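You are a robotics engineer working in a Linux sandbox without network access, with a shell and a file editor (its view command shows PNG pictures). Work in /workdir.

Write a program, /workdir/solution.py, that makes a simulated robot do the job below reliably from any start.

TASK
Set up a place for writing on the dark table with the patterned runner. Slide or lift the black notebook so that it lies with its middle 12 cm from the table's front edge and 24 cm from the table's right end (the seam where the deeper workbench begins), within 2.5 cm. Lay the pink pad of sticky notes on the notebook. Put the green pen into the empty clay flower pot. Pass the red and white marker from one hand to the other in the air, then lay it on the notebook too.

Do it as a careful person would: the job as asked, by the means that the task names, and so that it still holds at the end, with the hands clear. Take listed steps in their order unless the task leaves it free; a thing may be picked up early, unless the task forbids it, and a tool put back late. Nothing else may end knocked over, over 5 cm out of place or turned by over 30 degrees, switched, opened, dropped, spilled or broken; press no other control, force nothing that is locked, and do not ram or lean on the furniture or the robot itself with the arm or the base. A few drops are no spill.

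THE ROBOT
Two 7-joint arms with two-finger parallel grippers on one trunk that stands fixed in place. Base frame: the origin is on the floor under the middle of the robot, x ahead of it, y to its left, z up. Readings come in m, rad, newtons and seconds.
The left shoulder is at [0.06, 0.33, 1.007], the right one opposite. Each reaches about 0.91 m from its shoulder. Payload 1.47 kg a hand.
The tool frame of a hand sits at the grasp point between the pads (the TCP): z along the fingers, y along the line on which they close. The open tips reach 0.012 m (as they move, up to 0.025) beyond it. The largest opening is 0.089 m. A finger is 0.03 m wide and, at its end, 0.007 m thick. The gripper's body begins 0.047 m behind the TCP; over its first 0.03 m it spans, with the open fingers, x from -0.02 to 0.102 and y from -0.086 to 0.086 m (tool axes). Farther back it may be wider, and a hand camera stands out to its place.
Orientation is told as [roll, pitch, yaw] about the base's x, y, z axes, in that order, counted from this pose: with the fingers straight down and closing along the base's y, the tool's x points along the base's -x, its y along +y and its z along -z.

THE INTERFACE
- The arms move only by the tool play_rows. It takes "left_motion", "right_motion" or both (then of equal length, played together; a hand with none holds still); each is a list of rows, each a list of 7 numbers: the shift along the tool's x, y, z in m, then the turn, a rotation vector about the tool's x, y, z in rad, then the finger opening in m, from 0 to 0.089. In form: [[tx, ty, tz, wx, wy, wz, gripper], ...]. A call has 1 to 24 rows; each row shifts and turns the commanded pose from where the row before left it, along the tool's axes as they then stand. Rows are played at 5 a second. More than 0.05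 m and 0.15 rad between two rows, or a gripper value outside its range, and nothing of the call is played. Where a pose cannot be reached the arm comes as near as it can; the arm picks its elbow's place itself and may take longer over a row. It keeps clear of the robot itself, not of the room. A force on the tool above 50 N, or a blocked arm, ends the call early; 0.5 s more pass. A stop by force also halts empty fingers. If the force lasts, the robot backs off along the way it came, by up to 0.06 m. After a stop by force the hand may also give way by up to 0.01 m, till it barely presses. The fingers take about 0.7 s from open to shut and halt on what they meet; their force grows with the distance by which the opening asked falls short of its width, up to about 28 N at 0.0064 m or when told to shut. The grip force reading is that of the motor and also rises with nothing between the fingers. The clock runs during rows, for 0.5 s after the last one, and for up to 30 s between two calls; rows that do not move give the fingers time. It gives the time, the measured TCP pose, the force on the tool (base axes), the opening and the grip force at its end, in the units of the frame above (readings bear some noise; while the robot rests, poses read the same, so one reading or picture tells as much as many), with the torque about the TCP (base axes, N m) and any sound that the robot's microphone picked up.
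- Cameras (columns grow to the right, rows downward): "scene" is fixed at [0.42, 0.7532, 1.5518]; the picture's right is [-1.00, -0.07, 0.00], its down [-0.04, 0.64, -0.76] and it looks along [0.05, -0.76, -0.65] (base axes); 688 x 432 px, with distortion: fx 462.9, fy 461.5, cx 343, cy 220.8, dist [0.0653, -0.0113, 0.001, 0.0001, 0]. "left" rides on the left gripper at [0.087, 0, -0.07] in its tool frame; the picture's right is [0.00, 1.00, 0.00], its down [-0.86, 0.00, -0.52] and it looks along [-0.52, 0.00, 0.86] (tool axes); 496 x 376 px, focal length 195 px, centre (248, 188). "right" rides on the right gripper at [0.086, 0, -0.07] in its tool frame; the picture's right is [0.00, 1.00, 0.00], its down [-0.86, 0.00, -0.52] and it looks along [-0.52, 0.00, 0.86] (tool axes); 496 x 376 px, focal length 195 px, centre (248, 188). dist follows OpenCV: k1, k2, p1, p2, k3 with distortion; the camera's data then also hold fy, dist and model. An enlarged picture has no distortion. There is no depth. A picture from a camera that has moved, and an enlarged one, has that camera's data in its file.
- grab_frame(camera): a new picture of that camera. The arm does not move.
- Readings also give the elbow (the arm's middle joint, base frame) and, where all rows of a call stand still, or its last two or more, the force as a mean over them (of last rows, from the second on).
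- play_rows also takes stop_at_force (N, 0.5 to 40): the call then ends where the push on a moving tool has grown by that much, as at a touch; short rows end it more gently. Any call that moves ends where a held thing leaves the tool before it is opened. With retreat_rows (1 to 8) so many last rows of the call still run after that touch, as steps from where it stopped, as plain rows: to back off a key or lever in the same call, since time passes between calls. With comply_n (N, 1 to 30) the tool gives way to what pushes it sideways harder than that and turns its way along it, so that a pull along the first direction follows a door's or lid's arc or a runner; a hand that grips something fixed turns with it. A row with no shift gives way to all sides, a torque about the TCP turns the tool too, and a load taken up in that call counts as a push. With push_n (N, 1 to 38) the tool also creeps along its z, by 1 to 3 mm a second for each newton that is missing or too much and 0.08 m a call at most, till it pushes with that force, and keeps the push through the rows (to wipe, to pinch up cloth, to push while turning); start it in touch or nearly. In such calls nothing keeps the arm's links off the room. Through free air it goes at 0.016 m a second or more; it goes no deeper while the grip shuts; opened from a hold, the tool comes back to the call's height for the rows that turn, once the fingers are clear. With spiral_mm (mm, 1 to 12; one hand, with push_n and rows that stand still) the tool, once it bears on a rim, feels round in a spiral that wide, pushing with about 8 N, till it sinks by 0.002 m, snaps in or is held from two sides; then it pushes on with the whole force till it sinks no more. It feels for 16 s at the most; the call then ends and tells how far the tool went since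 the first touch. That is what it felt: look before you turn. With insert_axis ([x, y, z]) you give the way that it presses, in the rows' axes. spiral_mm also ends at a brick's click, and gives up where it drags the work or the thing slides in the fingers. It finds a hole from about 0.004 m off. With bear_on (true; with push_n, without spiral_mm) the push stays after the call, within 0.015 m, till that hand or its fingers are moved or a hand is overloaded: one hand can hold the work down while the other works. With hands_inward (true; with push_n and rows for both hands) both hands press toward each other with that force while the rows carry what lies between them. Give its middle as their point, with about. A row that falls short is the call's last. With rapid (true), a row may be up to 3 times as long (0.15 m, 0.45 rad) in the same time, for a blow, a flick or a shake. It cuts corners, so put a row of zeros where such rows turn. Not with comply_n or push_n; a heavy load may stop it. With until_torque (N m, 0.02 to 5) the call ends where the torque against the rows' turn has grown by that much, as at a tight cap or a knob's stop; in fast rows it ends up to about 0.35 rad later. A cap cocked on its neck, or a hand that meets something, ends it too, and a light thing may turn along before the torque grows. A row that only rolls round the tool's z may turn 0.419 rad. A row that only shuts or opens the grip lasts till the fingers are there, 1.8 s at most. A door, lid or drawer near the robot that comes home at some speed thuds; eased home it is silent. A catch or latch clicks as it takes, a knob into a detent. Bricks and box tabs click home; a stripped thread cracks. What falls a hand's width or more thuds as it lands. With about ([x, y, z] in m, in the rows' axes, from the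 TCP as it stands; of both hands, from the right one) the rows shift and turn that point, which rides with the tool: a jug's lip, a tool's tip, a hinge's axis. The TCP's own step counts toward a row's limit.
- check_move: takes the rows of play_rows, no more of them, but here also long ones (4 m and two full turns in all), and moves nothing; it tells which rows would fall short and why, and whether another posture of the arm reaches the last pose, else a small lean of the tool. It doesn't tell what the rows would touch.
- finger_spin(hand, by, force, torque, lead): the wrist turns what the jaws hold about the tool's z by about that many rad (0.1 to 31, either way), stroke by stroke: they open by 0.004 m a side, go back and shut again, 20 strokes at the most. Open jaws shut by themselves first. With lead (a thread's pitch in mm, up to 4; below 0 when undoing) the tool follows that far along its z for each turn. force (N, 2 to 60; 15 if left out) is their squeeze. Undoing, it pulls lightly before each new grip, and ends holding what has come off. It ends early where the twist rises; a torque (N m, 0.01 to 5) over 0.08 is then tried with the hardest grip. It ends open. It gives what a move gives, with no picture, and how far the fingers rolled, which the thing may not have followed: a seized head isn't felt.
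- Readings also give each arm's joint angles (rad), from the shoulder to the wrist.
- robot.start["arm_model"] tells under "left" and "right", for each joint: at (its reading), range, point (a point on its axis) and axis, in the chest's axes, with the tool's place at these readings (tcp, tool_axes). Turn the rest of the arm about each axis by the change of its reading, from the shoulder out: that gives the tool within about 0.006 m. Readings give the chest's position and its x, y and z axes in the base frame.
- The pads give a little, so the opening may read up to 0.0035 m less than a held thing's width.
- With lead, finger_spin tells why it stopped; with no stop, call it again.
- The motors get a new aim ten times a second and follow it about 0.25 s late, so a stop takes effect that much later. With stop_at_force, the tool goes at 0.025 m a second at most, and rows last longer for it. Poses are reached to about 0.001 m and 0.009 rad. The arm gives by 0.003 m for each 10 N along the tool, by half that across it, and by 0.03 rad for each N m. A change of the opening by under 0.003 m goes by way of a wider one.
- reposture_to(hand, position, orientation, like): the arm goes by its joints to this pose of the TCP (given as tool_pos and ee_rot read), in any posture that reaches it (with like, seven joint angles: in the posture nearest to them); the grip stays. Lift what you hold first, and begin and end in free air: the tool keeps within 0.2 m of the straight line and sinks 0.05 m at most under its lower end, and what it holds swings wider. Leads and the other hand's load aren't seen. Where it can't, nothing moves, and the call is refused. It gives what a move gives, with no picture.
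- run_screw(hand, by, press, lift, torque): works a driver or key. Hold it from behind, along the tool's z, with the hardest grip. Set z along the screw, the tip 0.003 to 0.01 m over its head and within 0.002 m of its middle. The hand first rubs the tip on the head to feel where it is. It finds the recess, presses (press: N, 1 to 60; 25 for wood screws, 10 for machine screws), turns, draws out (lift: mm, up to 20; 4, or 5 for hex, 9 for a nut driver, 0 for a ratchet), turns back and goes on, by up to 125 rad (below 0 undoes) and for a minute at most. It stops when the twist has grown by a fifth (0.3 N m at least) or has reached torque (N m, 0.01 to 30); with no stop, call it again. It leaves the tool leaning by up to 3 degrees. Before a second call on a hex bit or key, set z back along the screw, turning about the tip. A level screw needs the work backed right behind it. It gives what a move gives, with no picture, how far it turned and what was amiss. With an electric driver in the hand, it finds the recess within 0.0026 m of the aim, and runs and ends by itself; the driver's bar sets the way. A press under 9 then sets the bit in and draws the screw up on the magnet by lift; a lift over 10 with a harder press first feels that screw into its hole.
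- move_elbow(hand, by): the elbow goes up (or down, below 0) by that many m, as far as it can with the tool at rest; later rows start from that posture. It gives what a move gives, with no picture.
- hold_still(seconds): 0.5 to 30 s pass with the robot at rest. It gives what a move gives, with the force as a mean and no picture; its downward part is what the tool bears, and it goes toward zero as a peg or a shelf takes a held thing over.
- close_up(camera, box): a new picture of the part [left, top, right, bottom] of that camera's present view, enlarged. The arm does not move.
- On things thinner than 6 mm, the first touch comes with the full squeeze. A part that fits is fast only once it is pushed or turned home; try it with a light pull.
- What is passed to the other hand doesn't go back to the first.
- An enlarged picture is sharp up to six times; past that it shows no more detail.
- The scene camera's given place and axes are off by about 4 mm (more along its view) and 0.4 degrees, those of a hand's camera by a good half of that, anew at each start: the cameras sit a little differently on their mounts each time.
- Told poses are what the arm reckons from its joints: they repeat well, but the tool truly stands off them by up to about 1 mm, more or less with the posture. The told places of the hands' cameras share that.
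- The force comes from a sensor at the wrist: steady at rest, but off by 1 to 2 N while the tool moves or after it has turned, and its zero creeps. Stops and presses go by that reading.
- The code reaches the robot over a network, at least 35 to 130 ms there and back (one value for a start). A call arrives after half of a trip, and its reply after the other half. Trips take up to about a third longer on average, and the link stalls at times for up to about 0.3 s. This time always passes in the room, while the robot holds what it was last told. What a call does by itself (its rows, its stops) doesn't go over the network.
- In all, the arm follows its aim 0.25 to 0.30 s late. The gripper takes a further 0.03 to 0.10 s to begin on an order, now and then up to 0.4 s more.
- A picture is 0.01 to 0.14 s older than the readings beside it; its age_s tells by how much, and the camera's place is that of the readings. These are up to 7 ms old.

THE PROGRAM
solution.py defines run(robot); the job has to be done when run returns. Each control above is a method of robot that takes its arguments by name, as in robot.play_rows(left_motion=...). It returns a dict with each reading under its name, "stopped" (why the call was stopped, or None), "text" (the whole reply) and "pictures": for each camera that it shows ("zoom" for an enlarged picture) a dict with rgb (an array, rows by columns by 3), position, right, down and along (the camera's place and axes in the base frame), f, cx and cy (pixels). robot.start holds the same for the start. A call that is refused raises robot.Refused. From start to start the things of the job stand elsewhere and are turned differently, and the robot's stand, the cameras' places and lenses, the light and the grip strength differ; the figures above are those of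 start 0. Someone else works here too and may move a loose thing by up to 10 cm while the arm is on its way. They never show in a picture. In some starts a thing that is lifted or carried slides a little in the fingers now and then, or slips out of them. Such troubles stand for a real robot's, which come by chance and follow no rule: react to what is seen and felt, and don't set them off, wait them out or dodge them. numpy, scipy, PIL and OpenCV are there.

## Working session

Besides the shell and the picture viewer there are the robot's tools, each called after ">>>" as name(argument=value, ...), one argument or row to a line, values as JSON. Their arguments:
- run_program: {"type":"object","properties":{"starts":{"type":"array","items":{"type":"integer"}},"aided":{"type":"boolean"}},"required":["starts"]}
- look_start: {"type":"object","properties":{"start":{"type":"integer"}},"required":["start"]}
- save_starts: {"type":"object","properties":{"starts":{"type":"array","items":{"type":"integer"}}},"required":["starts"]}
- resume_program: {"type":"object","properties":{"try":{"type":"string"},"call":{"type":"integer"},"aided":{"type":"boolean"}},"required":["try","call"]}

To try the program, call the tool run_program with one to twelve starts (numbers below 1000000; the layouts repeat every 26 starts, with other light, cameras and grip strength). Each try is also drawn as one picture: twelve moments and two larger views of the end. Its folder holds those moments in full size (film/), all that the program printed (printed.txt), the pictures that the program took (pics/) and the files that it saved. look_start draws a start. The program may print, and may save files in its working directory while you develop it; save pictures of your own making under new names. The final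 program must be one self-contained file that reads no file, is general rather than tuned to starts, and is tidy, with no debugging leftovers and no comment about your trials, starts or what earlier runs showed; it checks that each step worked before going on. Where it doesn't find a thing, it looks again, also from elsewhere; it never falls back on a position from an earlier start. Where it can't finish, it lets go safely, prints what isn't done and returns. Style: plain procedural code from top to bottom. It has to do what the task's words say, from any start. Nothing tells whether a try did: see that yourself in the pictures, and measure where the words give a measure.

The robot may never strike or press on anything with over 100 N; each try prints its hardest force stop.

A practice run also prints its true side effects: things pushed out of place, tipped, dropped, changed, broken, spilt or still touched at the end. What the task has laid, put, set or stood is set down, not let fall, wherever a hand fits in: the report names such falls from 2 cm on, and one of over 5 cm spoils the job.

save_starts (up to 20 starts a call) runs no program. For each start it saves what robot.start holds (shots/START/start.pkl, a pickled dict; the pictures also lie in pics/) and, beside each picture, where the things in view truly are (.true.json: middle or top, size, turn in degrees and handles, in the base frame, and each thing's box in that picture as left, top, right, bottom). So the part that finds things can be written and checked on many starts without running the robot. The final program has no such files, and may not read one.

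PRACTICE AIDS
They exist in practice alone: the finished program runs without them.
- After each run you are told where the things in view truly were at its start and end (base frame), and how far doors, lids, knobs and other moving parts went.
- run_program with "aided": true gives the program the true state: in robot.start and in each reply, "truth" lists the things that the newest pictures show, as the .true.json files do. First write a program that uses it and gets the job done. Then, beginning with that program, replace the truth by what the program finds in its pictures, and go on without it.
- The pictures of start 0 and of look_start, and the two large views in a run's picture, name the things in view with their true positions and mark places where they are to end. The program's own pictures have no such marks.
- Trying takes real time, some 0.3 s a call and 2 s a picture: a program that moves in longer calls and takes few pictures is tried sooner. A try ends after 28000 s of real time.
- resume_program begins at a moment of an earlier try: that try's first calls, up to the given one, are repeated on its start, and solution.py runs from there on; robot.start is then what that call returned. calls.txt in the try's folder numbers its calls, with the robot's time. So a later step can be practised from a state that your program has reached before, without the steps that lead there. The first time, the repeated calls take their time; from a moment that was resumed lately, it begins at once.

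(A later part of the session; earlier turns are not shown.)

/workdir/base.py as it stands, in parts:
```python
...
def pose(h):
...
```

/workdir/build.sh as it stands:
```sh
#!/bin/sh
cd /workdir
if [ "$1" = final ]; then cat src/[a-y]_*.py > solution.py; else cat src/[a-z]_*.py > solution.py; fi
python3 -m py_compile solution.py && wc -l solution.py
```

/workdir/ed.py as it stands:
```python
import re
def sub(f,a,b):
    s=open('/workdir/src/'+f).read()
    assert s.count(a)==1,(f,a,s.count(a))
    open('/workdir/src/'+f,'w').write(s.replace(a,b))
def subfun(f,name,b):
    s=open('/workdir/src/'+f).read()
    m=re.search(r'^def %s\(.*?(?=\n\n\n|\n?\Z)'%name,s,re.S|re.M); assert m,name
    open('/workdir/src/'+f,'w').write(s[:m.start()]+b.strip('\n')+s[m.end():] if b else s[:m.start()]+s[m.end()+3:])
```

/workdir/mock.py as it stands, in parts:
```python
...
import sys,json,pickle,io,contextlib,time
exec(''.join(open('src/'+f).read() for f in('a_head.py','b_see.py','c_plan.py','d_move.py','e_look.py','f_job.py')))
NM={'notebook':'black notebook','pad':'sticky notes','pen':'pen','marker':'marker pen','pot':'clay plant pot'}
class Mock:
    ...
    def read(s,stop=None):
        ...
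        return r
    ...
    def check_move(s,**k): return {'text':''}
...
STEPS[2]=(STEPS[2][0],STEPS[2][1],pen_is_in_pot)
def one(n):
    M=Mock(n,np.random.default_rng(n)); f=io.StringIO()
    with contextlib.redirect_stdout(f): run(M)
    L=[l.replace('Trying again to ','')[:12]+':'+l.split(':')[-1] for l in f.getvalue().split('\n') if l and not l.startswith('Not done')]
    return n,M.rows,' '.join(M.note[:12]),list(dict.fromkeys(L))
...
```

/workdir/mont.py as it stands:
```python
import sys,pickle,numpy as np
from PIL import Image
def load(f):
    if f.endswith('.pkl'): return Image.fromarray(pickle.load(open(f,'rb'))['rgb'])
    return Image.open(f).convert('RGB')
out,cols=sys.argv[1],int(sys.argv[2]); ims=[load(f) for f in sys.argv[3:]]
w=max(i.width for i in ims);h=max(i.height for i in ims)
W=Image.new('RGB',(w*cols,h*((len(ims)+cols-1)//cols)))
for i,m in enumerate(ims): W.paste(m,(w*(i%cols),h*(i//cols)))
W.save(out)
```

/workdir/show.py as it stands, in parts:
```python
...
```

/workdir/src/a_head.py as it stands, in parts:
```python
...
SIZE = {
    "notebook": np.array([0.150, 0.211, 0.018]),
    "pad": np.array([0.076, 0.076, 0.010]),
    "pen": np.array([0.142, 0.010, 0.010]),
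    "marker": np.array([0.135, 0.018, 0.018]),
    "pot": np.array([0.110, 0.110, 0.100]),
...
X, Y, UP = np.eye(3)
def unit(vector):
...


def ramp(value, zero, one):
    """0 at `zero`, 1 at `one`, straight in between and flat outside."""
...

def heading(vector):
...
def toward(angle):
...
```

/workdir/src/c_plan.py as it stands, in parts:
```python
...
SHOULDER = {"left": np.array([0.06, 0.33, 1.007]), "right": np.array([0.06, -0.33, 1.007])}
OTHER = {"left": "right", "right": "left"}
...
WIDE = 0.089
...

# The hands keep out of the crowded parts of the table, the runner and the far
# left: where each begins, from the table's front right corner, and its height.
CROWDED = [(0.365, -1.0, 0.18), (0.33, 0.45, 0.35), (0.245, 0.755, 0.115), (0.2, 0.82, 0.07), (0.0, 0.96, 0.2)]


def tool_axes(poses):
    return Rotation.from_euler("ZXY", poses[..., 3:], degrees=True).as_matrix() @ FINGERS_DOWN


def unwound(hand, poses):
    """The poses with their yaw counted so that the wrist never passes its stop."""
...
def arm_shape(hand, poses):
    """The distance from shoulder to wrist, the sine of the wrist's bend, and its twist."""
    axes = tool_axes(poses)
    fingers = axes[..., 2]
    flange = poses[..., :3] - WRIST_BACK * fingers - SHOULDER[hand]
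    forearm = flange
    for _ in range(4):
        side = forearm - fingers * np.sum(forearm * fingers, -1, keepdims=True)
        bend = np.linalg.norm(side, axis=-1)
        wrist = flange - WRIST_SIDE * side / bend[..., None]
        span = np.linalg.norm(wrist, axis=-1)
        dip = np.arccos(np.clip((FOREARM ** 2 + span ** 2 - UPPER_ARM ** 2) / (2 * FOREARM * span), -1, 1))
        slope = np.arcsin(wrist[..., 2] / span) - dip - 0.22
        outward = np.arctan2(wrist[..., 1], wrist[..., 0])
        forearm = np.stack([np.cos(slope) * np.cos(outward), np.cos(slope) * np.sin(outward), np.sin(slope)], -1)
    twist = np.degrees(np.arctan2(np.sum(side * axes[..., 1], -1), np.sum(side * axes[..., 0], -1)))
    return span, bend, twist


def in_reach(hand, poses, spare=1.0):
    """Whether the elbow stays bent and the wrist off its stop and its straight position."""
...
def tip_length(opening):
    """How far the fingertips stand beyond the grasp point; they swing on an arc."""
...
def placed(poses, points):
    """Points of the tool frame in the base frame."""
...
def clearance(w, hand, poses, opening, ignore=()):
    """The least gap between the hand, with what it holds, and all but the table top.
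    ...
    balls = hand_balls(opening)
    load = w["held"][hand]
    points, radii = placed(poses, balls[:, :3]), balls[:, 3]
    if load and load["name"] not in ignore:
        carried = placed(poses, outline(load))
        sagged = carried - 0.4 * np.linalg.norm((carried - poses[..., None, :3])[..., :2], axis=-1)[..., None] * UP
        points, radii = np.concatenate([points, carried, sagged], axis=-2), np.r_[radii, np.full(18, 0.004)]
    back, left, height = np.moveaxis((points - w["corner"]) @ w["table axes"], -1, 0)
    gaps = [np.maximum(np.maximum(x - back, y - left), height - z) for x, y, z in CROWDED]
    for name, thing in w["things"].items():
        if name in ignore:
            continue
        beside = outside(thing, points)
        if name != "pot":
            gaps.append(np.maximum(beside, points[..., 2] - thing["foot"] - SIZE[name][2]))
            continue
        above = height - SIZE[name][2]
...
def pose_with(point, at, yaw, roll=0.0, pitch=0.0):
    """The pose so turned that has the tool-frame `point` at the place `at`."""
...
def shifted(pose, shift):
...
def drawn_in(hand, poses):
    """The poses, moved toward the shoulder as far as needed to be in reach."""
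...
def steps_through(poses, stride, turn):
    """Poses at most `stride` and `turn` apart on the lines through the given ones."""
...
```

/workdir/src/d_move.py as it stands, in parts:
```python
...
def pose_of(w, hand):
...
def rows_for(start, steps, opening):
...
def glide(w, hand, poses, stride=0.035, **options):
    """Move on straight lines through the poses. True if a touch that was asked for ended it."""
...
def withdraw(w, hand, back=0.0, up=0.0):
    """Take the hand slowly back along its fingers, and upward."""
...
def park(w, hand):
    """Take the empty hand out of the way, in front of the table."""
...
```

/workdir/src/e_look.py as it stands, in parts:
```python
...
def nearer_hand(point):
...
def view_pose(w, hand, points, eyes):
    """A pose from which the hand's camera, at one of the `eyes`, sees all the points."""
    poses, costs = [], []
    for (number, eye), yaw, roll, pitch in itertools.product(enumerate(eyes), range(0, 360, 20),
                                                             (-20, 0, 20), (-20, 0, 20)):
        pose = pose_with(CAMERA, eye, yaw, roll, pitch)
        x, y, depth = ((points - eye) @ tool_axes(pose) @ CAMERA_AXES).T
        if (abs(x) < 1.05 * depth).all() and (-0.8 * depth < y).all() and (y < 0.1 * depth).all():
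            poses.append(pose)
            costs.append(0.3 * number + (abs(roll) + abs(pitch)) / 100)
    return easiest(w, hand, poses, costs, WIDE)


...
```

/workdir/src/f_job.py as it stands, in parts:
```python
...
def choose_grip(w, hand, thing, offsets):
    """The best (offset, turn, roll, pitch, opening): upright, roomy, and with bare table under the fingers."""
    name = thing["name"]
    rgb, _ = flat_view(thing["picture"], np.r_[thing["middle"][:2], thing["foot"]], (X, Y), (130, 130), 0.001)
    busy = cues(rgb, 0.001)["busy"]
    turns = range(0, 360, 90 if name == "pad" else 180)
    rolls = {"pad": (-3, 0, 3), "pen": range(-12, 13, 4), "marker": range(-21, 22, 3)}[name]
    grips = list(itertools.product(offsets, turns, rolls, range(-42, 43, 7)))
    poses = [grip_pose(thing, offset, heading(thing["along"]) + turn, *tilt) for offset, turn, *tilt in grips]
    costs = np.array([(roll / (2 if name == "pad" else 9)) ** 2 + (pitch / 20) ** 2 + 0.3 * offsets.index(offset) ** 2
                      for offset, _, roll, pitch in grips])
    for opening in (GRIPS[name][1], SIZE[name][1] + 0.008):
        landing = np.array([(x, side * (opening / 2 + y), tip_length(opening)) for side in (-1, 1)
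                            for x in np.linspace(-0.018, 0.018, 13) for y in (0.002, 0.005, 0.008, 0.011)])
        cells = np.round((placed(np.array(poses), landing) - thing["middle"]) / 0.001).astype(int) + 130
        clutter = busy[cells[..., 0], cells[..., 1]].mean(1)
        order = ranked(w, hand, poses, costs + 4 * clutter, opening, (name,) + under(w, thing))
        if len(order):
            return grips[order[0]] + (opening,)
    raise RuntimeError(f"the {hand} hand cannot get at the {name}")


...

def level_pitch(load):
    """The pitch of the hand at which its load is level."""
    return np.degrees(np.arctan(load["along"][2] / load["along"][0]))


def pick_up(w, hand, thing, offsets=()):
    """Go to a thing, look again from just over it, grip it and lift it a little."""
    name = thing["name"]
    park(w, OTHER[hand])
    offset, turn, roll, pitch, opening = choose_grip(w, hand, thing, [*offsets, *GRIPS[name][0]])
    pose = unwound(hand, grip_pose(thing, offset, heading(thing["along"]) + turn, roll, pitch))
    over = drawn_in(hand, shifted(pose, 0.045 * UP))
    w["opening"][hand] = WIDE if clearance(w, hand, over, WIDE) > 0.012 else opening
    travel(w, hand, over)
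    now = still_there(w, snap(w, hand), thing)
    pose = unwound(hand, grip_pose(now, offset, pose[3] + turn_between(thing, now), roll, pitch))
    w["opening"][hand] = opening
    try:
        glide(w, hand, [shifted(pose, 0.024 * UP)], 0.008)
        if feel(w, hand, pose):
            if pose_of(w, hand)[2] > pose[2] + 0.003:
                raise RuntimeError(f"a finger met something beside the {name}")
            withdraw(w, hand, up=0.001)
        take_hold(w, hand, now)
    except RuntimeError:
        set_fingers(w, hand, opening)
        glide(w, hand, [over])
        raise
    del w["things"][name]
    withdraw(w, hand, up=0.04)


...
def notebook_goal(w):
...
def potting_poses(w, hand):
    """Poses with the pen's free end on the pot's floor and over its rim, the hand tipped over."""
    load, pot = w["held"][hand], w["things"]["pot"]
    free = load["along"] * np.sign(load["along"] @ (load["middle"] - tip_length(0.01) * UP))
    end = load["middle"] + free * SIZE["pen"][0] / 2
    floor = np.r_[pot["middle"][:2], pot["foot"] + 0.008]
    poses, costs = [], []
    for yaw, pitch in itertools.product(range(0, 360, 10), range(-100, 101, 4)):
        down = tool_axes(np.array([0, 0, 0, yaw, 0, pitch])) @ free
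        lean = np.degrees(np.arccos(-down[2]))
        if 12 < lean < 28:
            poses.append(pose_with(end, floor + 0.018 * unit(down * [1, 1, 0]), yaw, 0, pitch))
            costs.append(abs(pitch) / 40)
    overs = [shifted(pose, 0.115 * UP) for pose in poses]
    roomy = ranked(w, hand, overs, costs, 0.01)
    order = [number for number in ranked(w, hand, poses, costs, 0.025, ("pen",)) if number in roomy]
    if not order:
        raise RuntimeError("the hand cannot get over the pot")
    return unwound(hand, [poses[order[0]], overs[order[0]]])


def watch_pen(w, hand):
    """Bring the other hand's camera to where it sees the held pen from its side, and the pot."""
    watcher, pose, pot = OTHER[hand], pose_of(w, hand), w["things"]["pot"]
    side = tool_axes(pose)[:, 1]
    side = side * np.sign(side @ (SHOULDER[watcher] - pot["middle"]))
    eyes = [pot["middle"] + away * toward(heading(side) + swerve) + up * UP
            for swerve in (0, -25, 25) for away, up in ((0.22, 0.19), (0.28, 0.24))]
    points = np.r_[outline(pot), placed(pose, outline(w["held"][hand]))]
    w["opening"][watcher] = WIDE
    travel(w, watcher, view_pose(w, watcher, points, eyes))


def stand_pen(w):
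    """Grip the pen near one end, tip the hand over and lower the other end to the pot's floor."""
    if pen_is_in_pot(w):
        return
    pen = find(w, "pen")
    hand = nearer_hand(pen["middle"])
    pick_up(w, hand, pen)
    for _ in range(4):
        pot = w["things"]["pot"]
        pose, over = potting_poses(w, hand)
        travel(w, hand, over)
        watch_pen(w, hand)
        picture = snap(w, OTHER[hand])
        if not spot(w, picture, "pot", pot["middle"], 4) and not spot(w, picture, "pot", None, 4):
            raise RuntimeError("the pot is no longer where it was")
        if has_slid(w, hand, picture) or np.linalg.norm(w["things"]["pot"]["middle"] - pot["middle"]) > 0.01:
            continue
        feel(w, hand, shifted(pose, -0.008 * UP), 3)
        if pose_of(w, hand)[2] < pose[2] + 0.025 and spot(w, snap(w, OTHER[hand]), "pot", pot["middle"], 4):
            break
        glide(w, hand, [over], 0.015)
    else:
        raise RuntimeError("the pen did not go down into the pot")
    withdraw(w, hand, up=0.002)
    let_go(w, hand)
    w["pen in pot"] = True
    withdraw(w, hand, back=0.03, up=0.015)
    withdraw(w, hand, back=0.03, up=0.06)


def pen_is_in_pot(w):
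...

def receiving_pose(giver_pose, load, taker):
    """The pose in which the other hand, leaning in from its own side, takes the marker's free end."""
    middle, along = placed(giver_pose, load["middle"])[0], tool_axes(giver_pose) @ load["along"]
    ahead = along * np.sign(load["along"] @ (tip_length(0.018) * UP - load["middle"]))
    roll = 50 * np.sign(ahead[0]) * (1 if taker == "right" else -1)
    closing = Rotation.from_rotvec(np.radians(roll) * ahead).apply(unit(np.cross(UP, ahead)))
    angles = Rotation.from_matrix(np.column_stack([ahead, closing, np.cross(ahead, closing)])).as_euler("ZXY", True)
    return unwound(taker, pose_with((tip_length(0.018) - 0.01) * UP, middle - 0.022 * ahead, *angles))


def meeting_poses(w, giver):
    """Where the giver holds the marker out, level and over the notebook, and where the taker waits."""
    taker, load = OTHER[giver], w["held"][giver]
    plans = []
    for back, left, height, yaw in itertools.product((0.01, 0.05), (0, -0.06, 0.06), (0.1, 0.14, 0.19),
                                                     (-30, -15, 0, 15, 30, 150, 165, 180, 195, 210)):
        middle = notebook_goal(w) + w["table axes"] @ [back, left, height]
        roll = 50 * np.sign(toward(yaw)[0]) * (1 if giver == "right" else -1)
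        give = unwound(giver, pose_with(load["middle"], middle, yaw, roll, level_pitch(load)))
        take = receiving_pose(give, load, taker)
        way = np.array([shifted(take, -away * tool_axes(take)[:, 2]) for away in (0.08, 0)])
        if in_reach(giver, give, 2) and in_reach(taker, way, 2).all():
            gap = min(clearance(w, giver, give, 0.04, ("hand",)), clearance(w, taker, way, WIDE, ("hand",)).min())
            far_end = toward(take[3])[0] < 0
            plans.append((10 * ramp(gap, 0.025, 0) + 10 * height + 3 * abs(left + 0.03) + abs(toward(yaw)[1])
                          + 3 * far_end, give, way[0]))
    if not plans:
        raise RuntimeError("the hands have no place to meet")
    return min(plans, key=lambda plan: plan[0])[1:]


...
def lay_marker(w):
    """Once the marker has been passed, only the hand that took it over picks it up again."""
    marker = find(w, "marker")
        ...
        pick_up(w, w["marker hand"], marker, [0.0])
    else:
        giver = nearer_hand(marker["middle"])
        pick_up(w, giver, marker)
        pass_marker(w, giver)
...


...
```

```bash
cd /workdir && python3 - <<'E'
from ed import *
subfun('d_move.py','travel','''
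def ways_between(start, goal):
    """The straight way, then ways that go up, round and upright, the plainest first."""
    yield [start, goal]
    for aside, rise, pull, tilt in itertools.product((0, 0.15, -0.15), (0, 0.04, 0.08, 0.13, 0.19),
                                                     (0, 0.06, 0.14), (1, 0)):
        height = max(start[2], goal[2]) + rise
        first, last = (shifted(pose, (height - pose[2]) * UP) for pose in (start, goal))
        between = [shifted(pose, aside * Y - pull * X) * [1, 1, 1, 1, tilt, tilt] for pose in (first, last)]
        yield [start, first, *between, last, goal]
        yield [start, first, np.mean(between, axis=0), goal]


def travel(w, hand, goal):
    """Go to a pose by the first way that is clear and in reach, or else by the roomiest."""
    start, goal = pose_of(w, hand), unwound(hand, goal)
    opening = max(w["opening"][hand], w["reading"][hand + "_grip_width"])
    ends = clearance(w, hand, np.array([start, goal]), opening)
    least_lack, best = 0.012, None
    for way in ways_between(start, goal):
        way = np.vstack([drawn_in(hand, steps_through(way, 0.075, 24))[:-1], goal])
        steps = steps_through([start, *way], 0.01, 5)
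        if not in_reach(hand, steps, 0)[3:].all():
            continue
        from_ends = np.linalg.norm(steps[:, None, :3] - [start[:3], goal[:3]], axis=2)
        wanted = np.minimum((ends + 0.1 * from_ends).min(1) - 0.004, 0.015)
        lack = (wanted - clearance(w, hand, steps, opening)).max()
        if lack < least_lack - 0.001:
            rows = rows_for(start, way[:24], w["opening"][hand])
            if "fall short" not in w["robot"].check_move(**{hand + "_motion": rows})["text"]:
                least_lack, best = lack, way
        if least_lack < 0.001:
            break
    if best is None:
        raise RuntimeError(f"the {hand} hand finds no clear way")
    glide(w, hand, best, 0.026 if w["held"][hand] else 0.04)
''')
sub('e_look.py','''(-20, 0, 20), (-20, 0, 20)):''','''(-20, 0, 20), (-40, -20, 0, 20, 40)):''')
sub('f_job.py','''            costs.append(abs(pitch) / 40)''','''            costs.append(abs(pitch) / 40 + abs(toward(yaw) @ from_watcher))''')
sub('f_job.py','''    poses, costs = [], []
    for yaw, pitch in''','''    from_watcher = unit(floor - SHOULDER[OTHER[hand]])
    poses, costs = [], []
    for yaw, pitch in''')
sub('f_job.py','''for swerve in (0, -25, 25) for away, up in ((0.22, 0.19), (0.28, 0.24))]''','''for swerve in (0, -20, 20, -40, 40) for away, up in ((0.22, 0.19), (0.28, 0.24))]''')
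sub('f_job.py','''    withdraw(w, hand, back=0.03, up=0.06)
''','''    withdraw(w, hand, back=0.03, up=0.06)
    park(w, OTHER[hand])
''')
s=open('mock.py').read()
s=s.replace("def one(n):","""_travel=travel
def travel(w,hand,goal):
    try: _travel(w,hand,goal)
    except RuntimeError as e:
        f=lambda p:'(%.2f,%.2f,%.2f,%d,%d,%d)'%tuple(p)
        raise RuntimeError('%s %s %s'%(str(e)[4:9]+' noway',f(pose_of(w,hand)),f(unwound(hand,goal))))
def one(n):""")
open('mock.py','w').write(s)
E
export OMP_NUM_THREADS=1 OPENBLAS_NUM_THREADS=1; time python3 mock.py 'range(104)'
```

```text
7 680 +lpad(60,0,0) -lpad(89,0,0) +lpen(91,0,0) -lpen(90,0,0) +lpen(90,0,0) -lpen(120,0,68) +rmar(34,0,0) +lmar(15,-49,0) -rmar(195,-50,0) -lmar(14,-10,0) put the pen : left  noway (0.43,0.24,0.97,91,0,0) (0.60,-0.01,1.14,120,0,68)
9 1273 +lpad(260,0,0) -lpad(270,0,0) +lpen(252,0,0) -lpen(299,0,-68) +rmar(251,0,0) -rmar(269,0,0) +rmar(269,0,0) -rmar(269,0,0) +rmar(269,0,0) -rmar(269,0,0) +rmar(269,0,0) -rmar(269,0,0) pass the mar: right noway (0.72,-0.22,0.97,251,0,0) (0.54,-0.18,1.03,375,50,0) pass the mar: right noway (0.70,-0.20,0.97,269,0,0) (0.54,-0.18,1.03,375,50,0) pass the mar: right noway (0.70,-0.15,0.97,269,0,0) (0.54,-0.18,1.03,375,50,0) Stopping: ri: right noway (0.70,-0.15,0.97,269,0,0) (0.54,-0.18,1.03,375,50,0)
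25 1133 +lpad(86,0,0) -lpad(90,0,0) +lpen(65,0,0) -lpen(299,0,-68) +rmar(299,3,-6) -rmar(359,0,-6) +lmar(180,3,7) -lmar(180,0,6) +lmar(180,0,6) -lmar(180,0,6) +lmar(180,0,6) -lmar(180,0,6) pass the mar: right noway (0.75,-0.25,0.97,299,3,-6) (0.54,-0.12,1.03,375,50,-6) pass the mar: the hands have no place to meet Stopping: th: the hands have no place to meet
29 1127 pot@0.19,0.46 +lpad(258,0,-7) -lpad(269,0,-7) +lpen(58,0,0) -lpen(300,0,-67) +rmar(260,-2,0) sag -rmar(270,0,-25) +rmar(90,0,0) sag -rmar(89,0,-25) +rmar(90,0,0) pass the mar: right noway (0.62,-0.20,1.12,195,-50,0) (0.53,-0.27,1.03,360,50,-25) pass the mar: right noway (0.62,-0.20,1.12,194,-50,0) (0.53,-0.27,1.03,360,50,-25)
33 662 pot@0.26,0.39 +lpad(60,0,0) -lpad(89,0,0) +lpen(90,0,0) sag -lpen(90,0,0) +lpen(90,0,0) -lpen(109,0,68) +rmar(34,0,0) +lmar(15,-50,0) -rmar(195,-50,0) -lmar(14,-10,0) put the pen : left  noway (0.43,0.24,0.97,90,0,0) (0.66,-0.05,1.14,110,0,68)
35 829 notebook@0.09,0.42 +lpad(260,0,0) -lpad(270,0,0) +lpen(251,0,0) -lpen(300,0,-68) +rmar(251,0,0) -rmar(269,0,0) +rmar(90,0,0) sag +lmar(180,49,0) -rmar(179,-50,25) -lmar(180,9,0) pass the mar: right noway (0.72,-0.22,0.97,251,0,0) (0.54,-0.18,1.03,375,50,0)
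38 395 pad@0.29,0.53 lay the pad : the left hand cannot get at the pad Stopping: th: the left hand cannot get at the pad
41 795 marker@0.21,0.29 +lpad(85,0,0) -lpad(89,0,0) +lpen(162,0,0) -lpen(299,0,-68) +rmar(127,0,-7) -rmar(90,0,-7) +rmar(90,0,0) +lmar(15,-50,0) -rmar(195,-50,0) -lmar(14,-14,0) pass the mar: right noway (0.69,-0.19,0.97,127,0,-7) (0.52,-0.27,1.03,360,50,-7)
42 766 notebook@0.06,0.41 +lpad(69,0,0) -lpad(89,0,0) +lpen(187,0,0) -lpen(290,0,-68) +rmar(245,3,0) sag -rmar(90,0,-25) +rmar(90,0,0) +lmar(15,-50,0) -rmar(195,-50,0) -lmar(0,-10,0) pass the mar: right noway (0.62,-0.21,1.12,194,-50,0) (0.53,-0.22,1.03,360,50,-25)
48 988 notebook@0.06,0.44 +lpad(90,0,0) -lpad(89,0,0) +lpen(190,0,0) sag -lpen(300,0,-48) +rmar(51,0,0) sag -rmar(89,0,-25) +rmar(90,0,0) sag -rmar(90,0,-25) pass the mar: right noway (0.62,-0.21,1.12,195,-50,0) (0.53,-0.22,1.03,360,50,-25) pass the mar: right noway (0.62,-0.21,1.12,194,-50,0) (0.53,-0.22,1.03,360,50,-25)
51 1126 pad@0.22,0.49 +lpad(266,0,0) -lpad(270,0,0) +lpen(245,0,7) sag -lpen(119,0,52) +rmar(299,3,-6) -rmar(360,0,-6) +lmar(180,2,7) -lmar(180,0,6) +lmar(180,0,6) -lmar(180,0,6) pass the mar: right noway (0.75,-0.25,0.97,299,3,-6) (0.54,-0.12,1.03,375,50,-6) pass the mar: the hands have no place to meet Stopping: th: the hands have no place to meet
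59 676 marker@0.21,0.24 +lpad(60,0,0) -lpad(89,0,0) +lpen(90,0,0) -lpen(90,0,0) +lpen(90,0,0) sag -lpen(120,0,47) +rmar(214,0,0) +lmar(14,-50,0) -rmar(194,-50,0) -lmar(14,-10,0) put the pen : left  noway (0.43,0.24,0.97,90,0,0) (0.60,-0.01,1.14,120,0,68)
61 1145 pen@0.09,0.75 +lpad(260,0,0) -lpad(270,0,0) +lpen(251,0,0) -lpen(300,0,-68) +rmar(251,0,0) -rmar(270,0,0) +rmar(269,0,0) -rmar(269,0,0) +rmar(269,0,0) sag -rmar(270,0,0) pass the mar: right noway (0.72,-0.22,0.97,251,0,0) (0.54,-0.18,1.03,375,50,0) pass the mar: right noway (0.70,-0.20,0.97,269,0,0) (0.54,-0.18,1.03,375,50,0) pass the mar: right noway (0.70,-0.15,0.97,269,0,0) (0.54,-0.18,1.03,375,50,0)
67 798 marker@0.22,0.29 +lpad(85,0,0) -lpad(89,0,0) +lpen(162,0,0) sag -lpen(300,0,-51) +rmar(127,0,-7) -rmar(90,0,-6) +rmar(90,0,0) +lmar(15,-50,0) -rmar(195,-50,0) -lmar(14,-14,0) pass the mar: right noway (0.70,-0.18,0.97,127,0,-7) (0.54,-0.27,1.03,360,50,-7)
74 797 notebook@0.07,0.42 +lpad(90,0,0) -lpad(89,0,0) +lpen(190,0,0) sag -lpen(300,0,-48) +rmar(51,0,0) sag -rmar(89,0,-25) +rmar(90,0,0) +lmar(15,-50,0) -rmar(194,-50,0) pass the mar: right noway (0.62,-0.21,1.12,195,-50,0) (0.53,-0.22,1.03,360,50,-25)
77 1130 notebook@0.07,0.45 +lpad(86,0,0) -lpad(90,0,0) +lpen(65,0,0) sag -lpen(300,0,-48) +rmar(299,3,-7) -rmar(360,0,-7) +lmar(180,2,6) -lmar(180,0,6) +lmar(180,0,6) -lmar(180,0,6) pass the mar: right noway (0.75,-0.25,0.97,299,3,-7) (0.54,-0.12,1.03,375,50,-7) pass the mar: the hands have no place to meet Stopping: th: the hands have no place to meet
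85 685 marker@0.23,0.21 +lpad(60,0,0) -lpad(89,0,0) +lpen(90,0,0) -lpen(90,0,0) +lpen(90,0,0) -lpen(119,0,68) +rmar(34,0,0) +lmar(180,49,0) -rmar(180,-49,0) -lmar(194,15,0) put the pen : left  noway (0.43,0.24,0.97,90,0,0) (0.60,-0.01,1.14,120,0,68)
99 744 pot@0.19,0.37 +lpad(90,0,0) -lpad(90,0,0) +lpen(40,0,0) -lpen(119,0,68) +rmar(102,-5,-21) sag -rmar(90,0,-21) +rmar(90,3,0) +lmar(179,49,0) -rmar(180,-50,0) -lmar(195,15,0) pass the mar: right noway (0.73,-0.08,0.97,102,-5,-21) (0.55,-0.23,1.12,180,-50,-21)
103 1094 pen@0.14,0.75 +lpad(86,0,0) -lpad(90,0,0) +lpen(65,0,0) -lpen(120,0,68) +rmar(299,3,-6) -rmar(359,0,-6) +lmar(180,3,6) -lmar(180,0,6) +lmar(180,0,6) -lmar(180,0,6) +lmar(180,0,6) pass the mar: right noway (0.75,-0.25,0.97,299,3,-6) (0.54,-0.12,1.03,375,50,-6) pass the mar: the hands have no place to meet Stopping: th: the hands have no place to meet<string>:1072: RuntimeWarning: invalid value encountered in arccos

real	2m24.386s
user	4m41.655s
sys	0m0.470s
```

```bash
cd /workdir && python3 show.py 0 | cut -c1-110; python3 mont.py pics/m1.png 2 runs/007_start0/p0{05,08}.pkl
```

```text
== 0 [0.3471, 0.1811, 1.2161] [0.3099, -0.0823, 1.2538] [0.42   0.7532 1.5518] 462.9 [-0.0001, -0.0, 1.007] 19
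   black notebook [0.5, 0.121, 0.909] [0.15, 0.211, 0.017] 0.0 0
   dark table top [0.54, -0.17, 0.9] [0.26, 0.15] -90.0 None
   sticky notes [0.681, 0.14, 0.905] [0.076, 0.076, 0.01] 1.0 0
   pen [0.61, 0.344, 0.905] [0.142, 0.012, 0.01] 41.0 0
   clay plant pot [0.7, 0.03, 0.95] [0.11, 0.11, 0.1] -90.0 0
   marker pen [0.706, -0.145, 0.909] [0.135, 0.02, 0.018] -115.0 0
   cover [0.426, 0.121, 0.917] [0.0, -1.0, 0.0]
   hex driver [0.566, 0.443, 0.908] [0.016, 0.179, 0.016] -86.0 0
```

View /workdir/pics/m1.png

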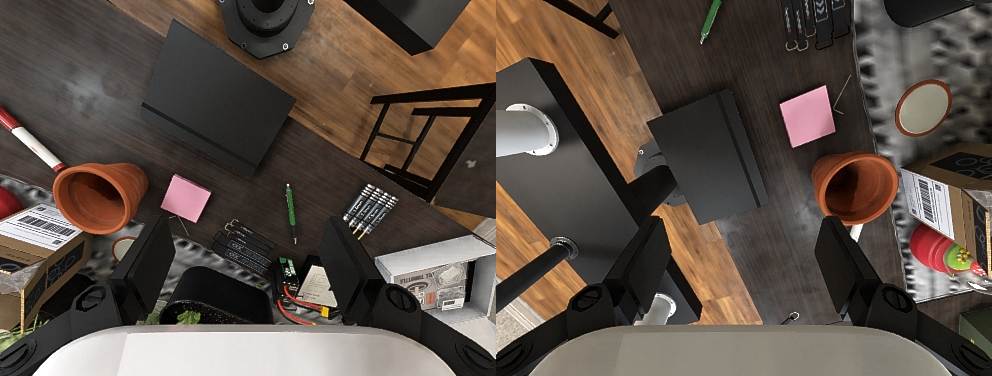

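```bash
cd /workdir && python3 - <<'E'
from ed import *
sub('c_plan.py','''(0.33, 0.45, 0.35), (0.245, 0.755, 0.115), (0.2''','''(0.38, 0.45, 0.35), (0.34, 0.6, 0.35),
           (0.245, 0.755, 0.115), (0.2''')
sub('c_plan.py','''    return span, bend, twist
''','''    turned = poses[..., 3] - heading(np.moveaxis(poses[..., :3] - SHOULDER[hand], -1, 0))
    return span, bend, turned - (turned - twist) % 360
''')
sub('f_job.py','''np.degrees(np.arccos(-down[2]))''','''np.degrees(np.arctan2(np.hypot(*down[:2]), -down[2]))''')
sub('f_job.py','''    withdraw(w, hand, up=0.04)
''','''    from_edge = max(0.08 - (now["middle"] - w["corner"]) @ w["table axes"][:, 0], 0) * w["table axes"][:, 0]
    glide(w, hand, drawn_in(hand, [shifted(pose, 0.012 * UP), shifted(pose, 0.035 * UP + from_edge)]), 0.012)
''')
sub('f_job.py','''        giver = nearer_hand(marker["middle"])
''','''        giver = nearer_hand(marker["middle"] - 0.1 * Y)
''')
E
cat > t8.py <<'E'
exec(''.join(open('src/'+f).read() for f in('a_head.py','b_see.py','c_plan.py','d_move.py')))
np.set_printoptions(precision=2,suppress=True,linewidth=200)
for h in SHOULDER:
  for x in (0.54,0.62):
    print(h,x)
    for R in (40,50):
      o=[]
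      for yaw in (-45,-30,-15,0,15,30,150,165,180,195,210):
        p=unwound(h,np.array([x,-0.2,1.03,yaw,R*np.sign(toward(yaw)[0])*(1 if h=='right' else -1),0]))
        o.append('%d:%.2f/%.1f/%d'%(yaw,*arm_shape(h,p)))
      print(' ',R,*o)
E
python3 t8.py; export OMP_NUM_THREADS=1 OPENBLAS_NUM_THREADS=1; time python3 mock.py '[7,9,25,29,33,35,38,41,42,48,51,59,61,67,74,77,85,99,103]' | cut -c1-400
```

```text
left 0.54
  40 -45:0.68/1.0/-184 -30:0.64/1.0/-176 -15:0.61/0.9/-170 0:0.57/0.8/-159 15:0.55/0.6/-143 30:0.53/0.4/-118 150:0.64/1.0/3 165:0.61/0.9/9 180:0.57/0.8/20 195:0.55/0.6/36 210:0.53/0.4/61
  50 -45:0.68/1.0/-185 -30:0.63/1.0/-183 -15:0.59/0.9/-180 0:0.55/0.7/-174 15:0.53/0.5/-163 30:0.52/0.2/-149 150:0.63/1.0/-3 165:0.59/0.9/0 180:0.55/0.7/5 195:0.53/0.5/16 210:0.52/0.2/30
left 0.62
  40 -45:0.75/1.0/172 -30:0.71/1.0/-176 -15:0.67/1.0/-163 0:0.63/0.9/-156 15:0.60/0.7/-143 30:0.59/0.6/-122 150:0.71/1.0/3 165:0.67/1.0/16 180:0.63/0.9/23 195:0.60/0.7/36 210:0.59/0.6/57
  50 -45:0.75/1.0/171 -30:0.70/1.0/-178 -15:0.65/1.0/-167 0:0.61/0.8/-168 15:0.58/0.6/-159 30:0.56/0.4/-142 150:0.70/1.0/1 165:0.65/1.0/12 180:0.61/0.8/11 195:0.58/0.6/20 210:0.56/0.4/37
right 0.54
  40 -45:0.36/0.6/157 -30:0.39/0.7/174 -15:0.43/0.9/186 0:0.47/1.0/196 15:0.51/1.0/205 30:0.54/1.0/-145 150:0.39/0.7/-5 165:0.43/0.9/6 180:0.47/1.0/16 195:0.51/1.0/25 210:0.54/1.0/34
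  50 -45:0.35/0.5/178 -30:0.38/0.7/188 -15:0.42/0.9/196 0:0.46/1.0/204 15:0.51/1.0/210 30:0.55/1.0/-143 150:0.38/0.7/8 165:0.42/0.9/16 180:0.46/1.0/24 195:0.51/1.0/30 210:0.55/1.0/36
right 0.62
  40 -45:0.43/0.6/158 -30:0.46/0.8/173 -15:0.50/0.9/184 0:0.54/1.0/194 15:0.58/1.0/-157 30:0.62/1.0/-150 150:0.46/0.8/-6 165:0.50/0.9/4 180:0.54/1.0/14 195:0.58/1.0/22 210:0.62/1.0/29
  50 -45:0.42/0.5/179 -30:0.45/0.7/187 -15:0.49/0.9/194 0:0.53/1.0/200 15:0.58/1.0/-154 30:0.62/0.9/-150 150:0.45/0.7/7 165:0.49/0.9/14 180:0.53/1.0/20 195:0.58/1.0/25 210:0.62/0.9/29
9 1271 +lpad(261,0,-7) -lpad(270,0,-6) +lpen(251,0,0) -lpen(299,0,-68) +rmar(251,0,0) -rmar(269,0,0) +rmar(269,0,0) -rmar(269,0,0) +rmar(269,0,0) -rmar(269,0,0) +rmar(269,0,0) -rmar(269,0,0) pass the mar: the hands have no place to meet Stopping: th: the hands have no place to meet
25 1130 +lpad(86,0,0) -lpad(90,0,0) +lpen(65,0,0) -lpen(299,0,-68) +rmar(299,3,-6) -rmar(360,0,-6) +lmar(180,3,6) -lmar(180,0,7) +lmar(180,0,0) -lmar(180,0,0) +lmar(180,0,0) -lmar(180,0,0) pass the mar: the hands have no place to meet Stopping: th: the hands have no place to meet
35 832 notebook@0.09,0.42 +lpad(261,0,-7) -lpad(270,0,-6) +lpen(251,0,0) -lpen(299,0,-68) +rmar(251,0,0) -rmar(269,0,0) +rmar(90,0,0) sag +lmar(180,49,0) -rmar(179,-49,25) -lmar(180,9,0) pass the mar: the hands have no place to meet
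38 395 pad@0.29,0.53 lay the pad : the left hand cannot get at the pad Stopping: th: the left hand cannot get at the pad
51 1142 pad@0.22,0.49 +lpad(176,0,0) -lpad(90,0,0) +lpen(65,0,0) sag -lpen(300,0,-47) +rmar(299,3,-6) -rmar(360,0,-6) +lmar(180,3,6) -lmar(180,0,6) +lmar(180,0,0) -lmar(180,0,0) pass the mar: the hands have no place to meet Stopping: th: the hands have no place to meet
61 1268 pen@0.09,0.75 +lpad(261,0,-7) -lpad(270,0,-6) +lpen(252,0,0) -lpen(300,0,-68) +rmar(251,0,0) -rmar(269,0,0) +rmar(269,0,0) -rmar(269,0,0) +rmar(269,0,0) sag -rmar(270,0,0) pass the mar: the hands have no place to meet
77 1127 notebook@0.07,0.45 +lpad(86,0,0) -lpad(90,0,0) +lpen(65,0,0) sag -lpen(300,0,-48) +rmar(299,3,-7) -rmar(360,0,-7) +lmar(180,3,6) -lmar(180,0,6) +lmar(180,0,0) -lmar(180,0,0) pass the mar: the hands have no place to meet Stopping: th: the hands have no place to meet
99 745 pot@0.19,0.37 +lpad(90,0,0) -lpad(90,0,0) +lpen(40,0,0) -lpen(119,0,68) +rmar(102,-5,-21) sag -rmar(89,0,-21) +rmar(90,3,0) +lmar(179,50,0) -rmar(180,-50,0) -lmar(195,15,0) pass the mar: right noway (0.73,-0.08,0.97,101,-5,-21) (0.55,-0.23,1.12,180,-50,-21)
103 1091 pen@0.14,0.75 +lpad(86,0,0) -lpad(90,0,0) +lpen(65,0,0) -lpen(120,0,68) +rmar(299,3,-6) -rmar(360,0,-6) +lmar(180,3,6) -lmar(180,0,6) +lmar(180,0,0) -lmar(180,0,0) +lmar(180,0,0) pass the mar: the hands have no place to meet Stopping: th: the hands have no place to meet
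real	0m33.112s
user	1m3.108s
sys	0m0.252s
```

```bash
cd /workdir && python3 - <<'E'
from ed import *
s=open('src/c_plan.py').read()
i=s.index('# The hands keep out'); j=s.index('\n\n\ndef tool_axes')
s=s[:i]+'''# The hands keep out of the crowded parts of the table, the runner and the far
# left. For each, from the table's front right corner: front, right, left, top.
CROWDED = [(0.365, -1.0, 0.49, 0.18), (0.42, 0.45, 2.0, 0.35), (0.34, 0.6, 2.0, 0.35),
           (0.245, 0.755, 2.0, 0.115), (0.2, 0.82, 2.0, 0.07), (0.0, 0.96, 2.0, 0.2)]'''+s[j:]
open('src/c_plan.py','w').write(s)
sub('c_plan.py','''[np.maximum(np.maximum(x - back, y - left), height - z) for x, y, z in CROWDED]''','''[np.max([front - back, start - left, left - end, height - top], axis=0) for front, start, end, top in CROWDED]''')
subfun('f_job.py','receiving_pose','''
def receiving_pose(giver_pose, load, taker):
    """The pose in which the other hand takes the marker's free half."""
    middle, along = placed(giver_pose, load["middle"])[0], tool_axes(giver_pose) @ free_end(load)
    ahead = -along * np.sign(along[0])
    closing = Rotation.from_rotvec(np.radians(LEAN[taker]) * ahead).apply(unit(np.cross(UP, ahead)))
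    angles = Rotation.from_matrix(np.column_stack([ahead, closing, np.cross(ahead, closing)])).as_euler("ZXY", True)
    return unwound(taker, pose_with((tip_length(0.018) - 0.01) * UP, middle + 0.024 * along, *angles))
''')
sub('f_job.py','''def receiving_pose(''','''# As they meet, the hands lean in from their own sides.
LEAN = {"left": 50, "right": -50}


def receiving_pose(''')
subfun('f_job.py','meeting_poses','''
def meeting_poses(w, giver):
    """Where the giver holds the marker out, level and over the notebook, and where the taker waits."""
    taker, load = OTHER[giver], w["held"][giver]
    plans = []
    for back, left, height, yaw in itertools.product((0.01, 0.05), (0, -0.05, 0.05), (0.1, 0.14, 0.19),
                                                     (165, 180, 195, 210)):
        middle = notebook_goal(w) + w["table axes"] @ [back, left, height]
        give = unwound(giver, pose_with(load["middle"], middle, yaw, LEAN[giver], level_pitch(load)))
        take = receiving_pose(give, load, taker)
        way = np.array([shifted(take, -away * tool_axes(take)[:, 2]) for away in (0.08, 0)])
        if in_reach(giver, give, 2) and in_reach(taker, way, 2).all():
            gap = min(clearance(w, giver, give, 0.04, ("hand",)), clearance(w, taker, way, WIDE, ("hand",)).min())
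            cost = 10 * ramp(gap, 0.025, 0) + 10 * height + 3 * abs(left + 0.03) + abs(yaw - 180) / 60
            plans.append((cost, give, way[0]))
    if not plans:
        raise RuntimeError("the hands have no place to meet")
    return min(plans, key=lambda plan: plan[0])[1:]
''')
sub('f_job.py','''def level_pitch(load):''','''def free_end(load):
    """The direction, in the tool frame, of the longer end of a held pen or marker."""
    return load["along"] * np.sign(load["along"] @ (load["middle"] - tip_length(SIZE[load["name"]][1]) * UP))


def level_pitch(load):''')
sub('f_job.py','''    free = load["along"] * np.sign(load["along"] @ (load["middle"] - tip_length(0.01) * UP))
''','''    free = free_end(load)
''')
sub('f_job.py','''    costs = np.array([(roll / (2 if name == "pad" else 9)) ** 2 + (pitch / 20) ** 2 + 0.3 * offsets.index(offset) ** 2
                      for offset, _, roll, pitch in grips])
''','''    # The longer end is handier later on if it points away from the hand's camera.
    costs = np.array([(roll / (2 if name == "pad" else 9)) ** 2 + (pitch / 20) ** 2 + 0.3 * offsets.index(offset) ** 2
                      + (offset * toward(turn)[0] > 0) for offset, turn, roll, pitch in grips])
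''')
E
export OMP_NUM_THREADS=1 OPENBLAS_NUM_THREADS=1; time python3 mock.py 'range(208)' | cut -c1-400
```

```text
26 802 pot@0.20,0.37 +lpad(181,0,0) -lpad(0,0,0) +lpen(40,0,0) sag -lpen(120,0,48) +rmar(64,3,6) -rmar(90,0,6) +rmar(89,0,0) sag +lmar(165,49,0) -rmar(164,-49,-25) pass the mar: right noway (0.69,-0.18,0.96,65,2,7) (0.62,-0.21,1.07,180,-50,6)
38 395 pad@0.29,0.53 lay the pad : the left hand cannot get at the pad Stopping: th: the left hand cannot get at the pad
71 809 pot@0.24,0.36 +lpad(89,0,0) -lpad(90,0,0) +lpen(176,0,0) -lpen(109,0,68) +rmar(79,-2,-7) sag -rmar(90,0,-32) +rmar(90,0,0) sag +lmar(164,50,0) -rmar(164,-50,-25) pass the mar: the hands have no place to meet
98 805 pad@0.23,0.57 +lpad(98,0,0) -lpad(90,0,0) +lpen(86,0,0) -lpen(110,0,68) +rmar(51,0,-6) sag -rmar(90,0,-32) +rmar(90,0,0) sag +lmar(164,50,0) -rmar(165,-49,-25) pass the mar: the hands have no place to meet
99 736 pot@0.19,0.37 +lpad(90,0,0) -lpad(90,0,0) +lpen(40,0,0) -lpen(119,0,68) +rmar(102,-9,6) sag -rmar(89,0,6) +rmar(90,0,0) +lmar(180,49,0) -rmar(180,-49,0) -lmar(180,9,0) pass the mar: right noway (0.75,-0.14,0.96,102,-8,6) (0.62,-0.22,1.12,180,-50,6)
116 395 pad@0.30,0.53 lay the pad : the left hand cannot get at the pad Stopping: th: the left hand cannot get at the pad
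123 892 notebook@0.06,0.55 +lpad(270,0,0) -lpad(270,0,0) +lpen(175,0,0) sag -lpen(120,0,48) +rmar(79,-3,-7) sag -rmar(90,0,-32) +rmar(270,2,0) +lmar(179,49,0) -rmar(179,-49,0) pass the mar: the hands have no place to meet
124 1014 pot@0.22,0.30 +lpad(98,0,0) -lpad(0,0,-4) +lpen(86,0,0) -lpen(109,0,68) +rmar(51,0,-6) sag -rmar(359,0,-32) +rmar(359,0,0) +lmar(180,49,0) -rmar(180,-49,0) -lmar(180,0,0) pass the mar: the hands have no place to meet pass the mar: the left hand has no clear pose in reach
128 893 marker@0.26,0.16 +lpad(270,0,-6) -lpad(270,0,-6) +lpen(252,0,7) -lpen(119,0,72) +rmar(79,0,-7) sag -rmar(89,0,-32) +rmar(90,0,0) +lmar(180,49,0) -rmar(179,-49,0) -lmar(195,14,0) pass the mar: the hands have no place to meet
149 992 pad@0.25,0.56 +lpad(270,0,-13) -lpad(270,0,-13) +lpen(176,0,0) -lpen(119,0,68) +rmar(79,-2,-6) sag -rmar(90,0,-32) +rmar(270,2,0) sag +lmar(165,49,0) -rmar(164,-49,-25) pass the mar: the hands have no place to meet
154 435 pad@0.27,0.57 lay the pad : the left hand cannot get at the pad Stopping: th: the left hand cannot get at the pad
175 892 marker@0.33,0.26 +lpad(270,0,0) -lpad(270,0,0) +lpen(176,0,0) sag -lpen(120,0,47) +rmar(78,-14,-14) sag -rmar(89,0,-39) +rmar(270,3,0) +lmar(179,49,0) -rmar(180,-49,0) pass the mar: the hands have no place to meet
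real	3m43.015s
user	7m19.638s
sys	0m0.917s
```

```bash
cd /workdir && ./build.sh
```

```text
1356 solution.py
```

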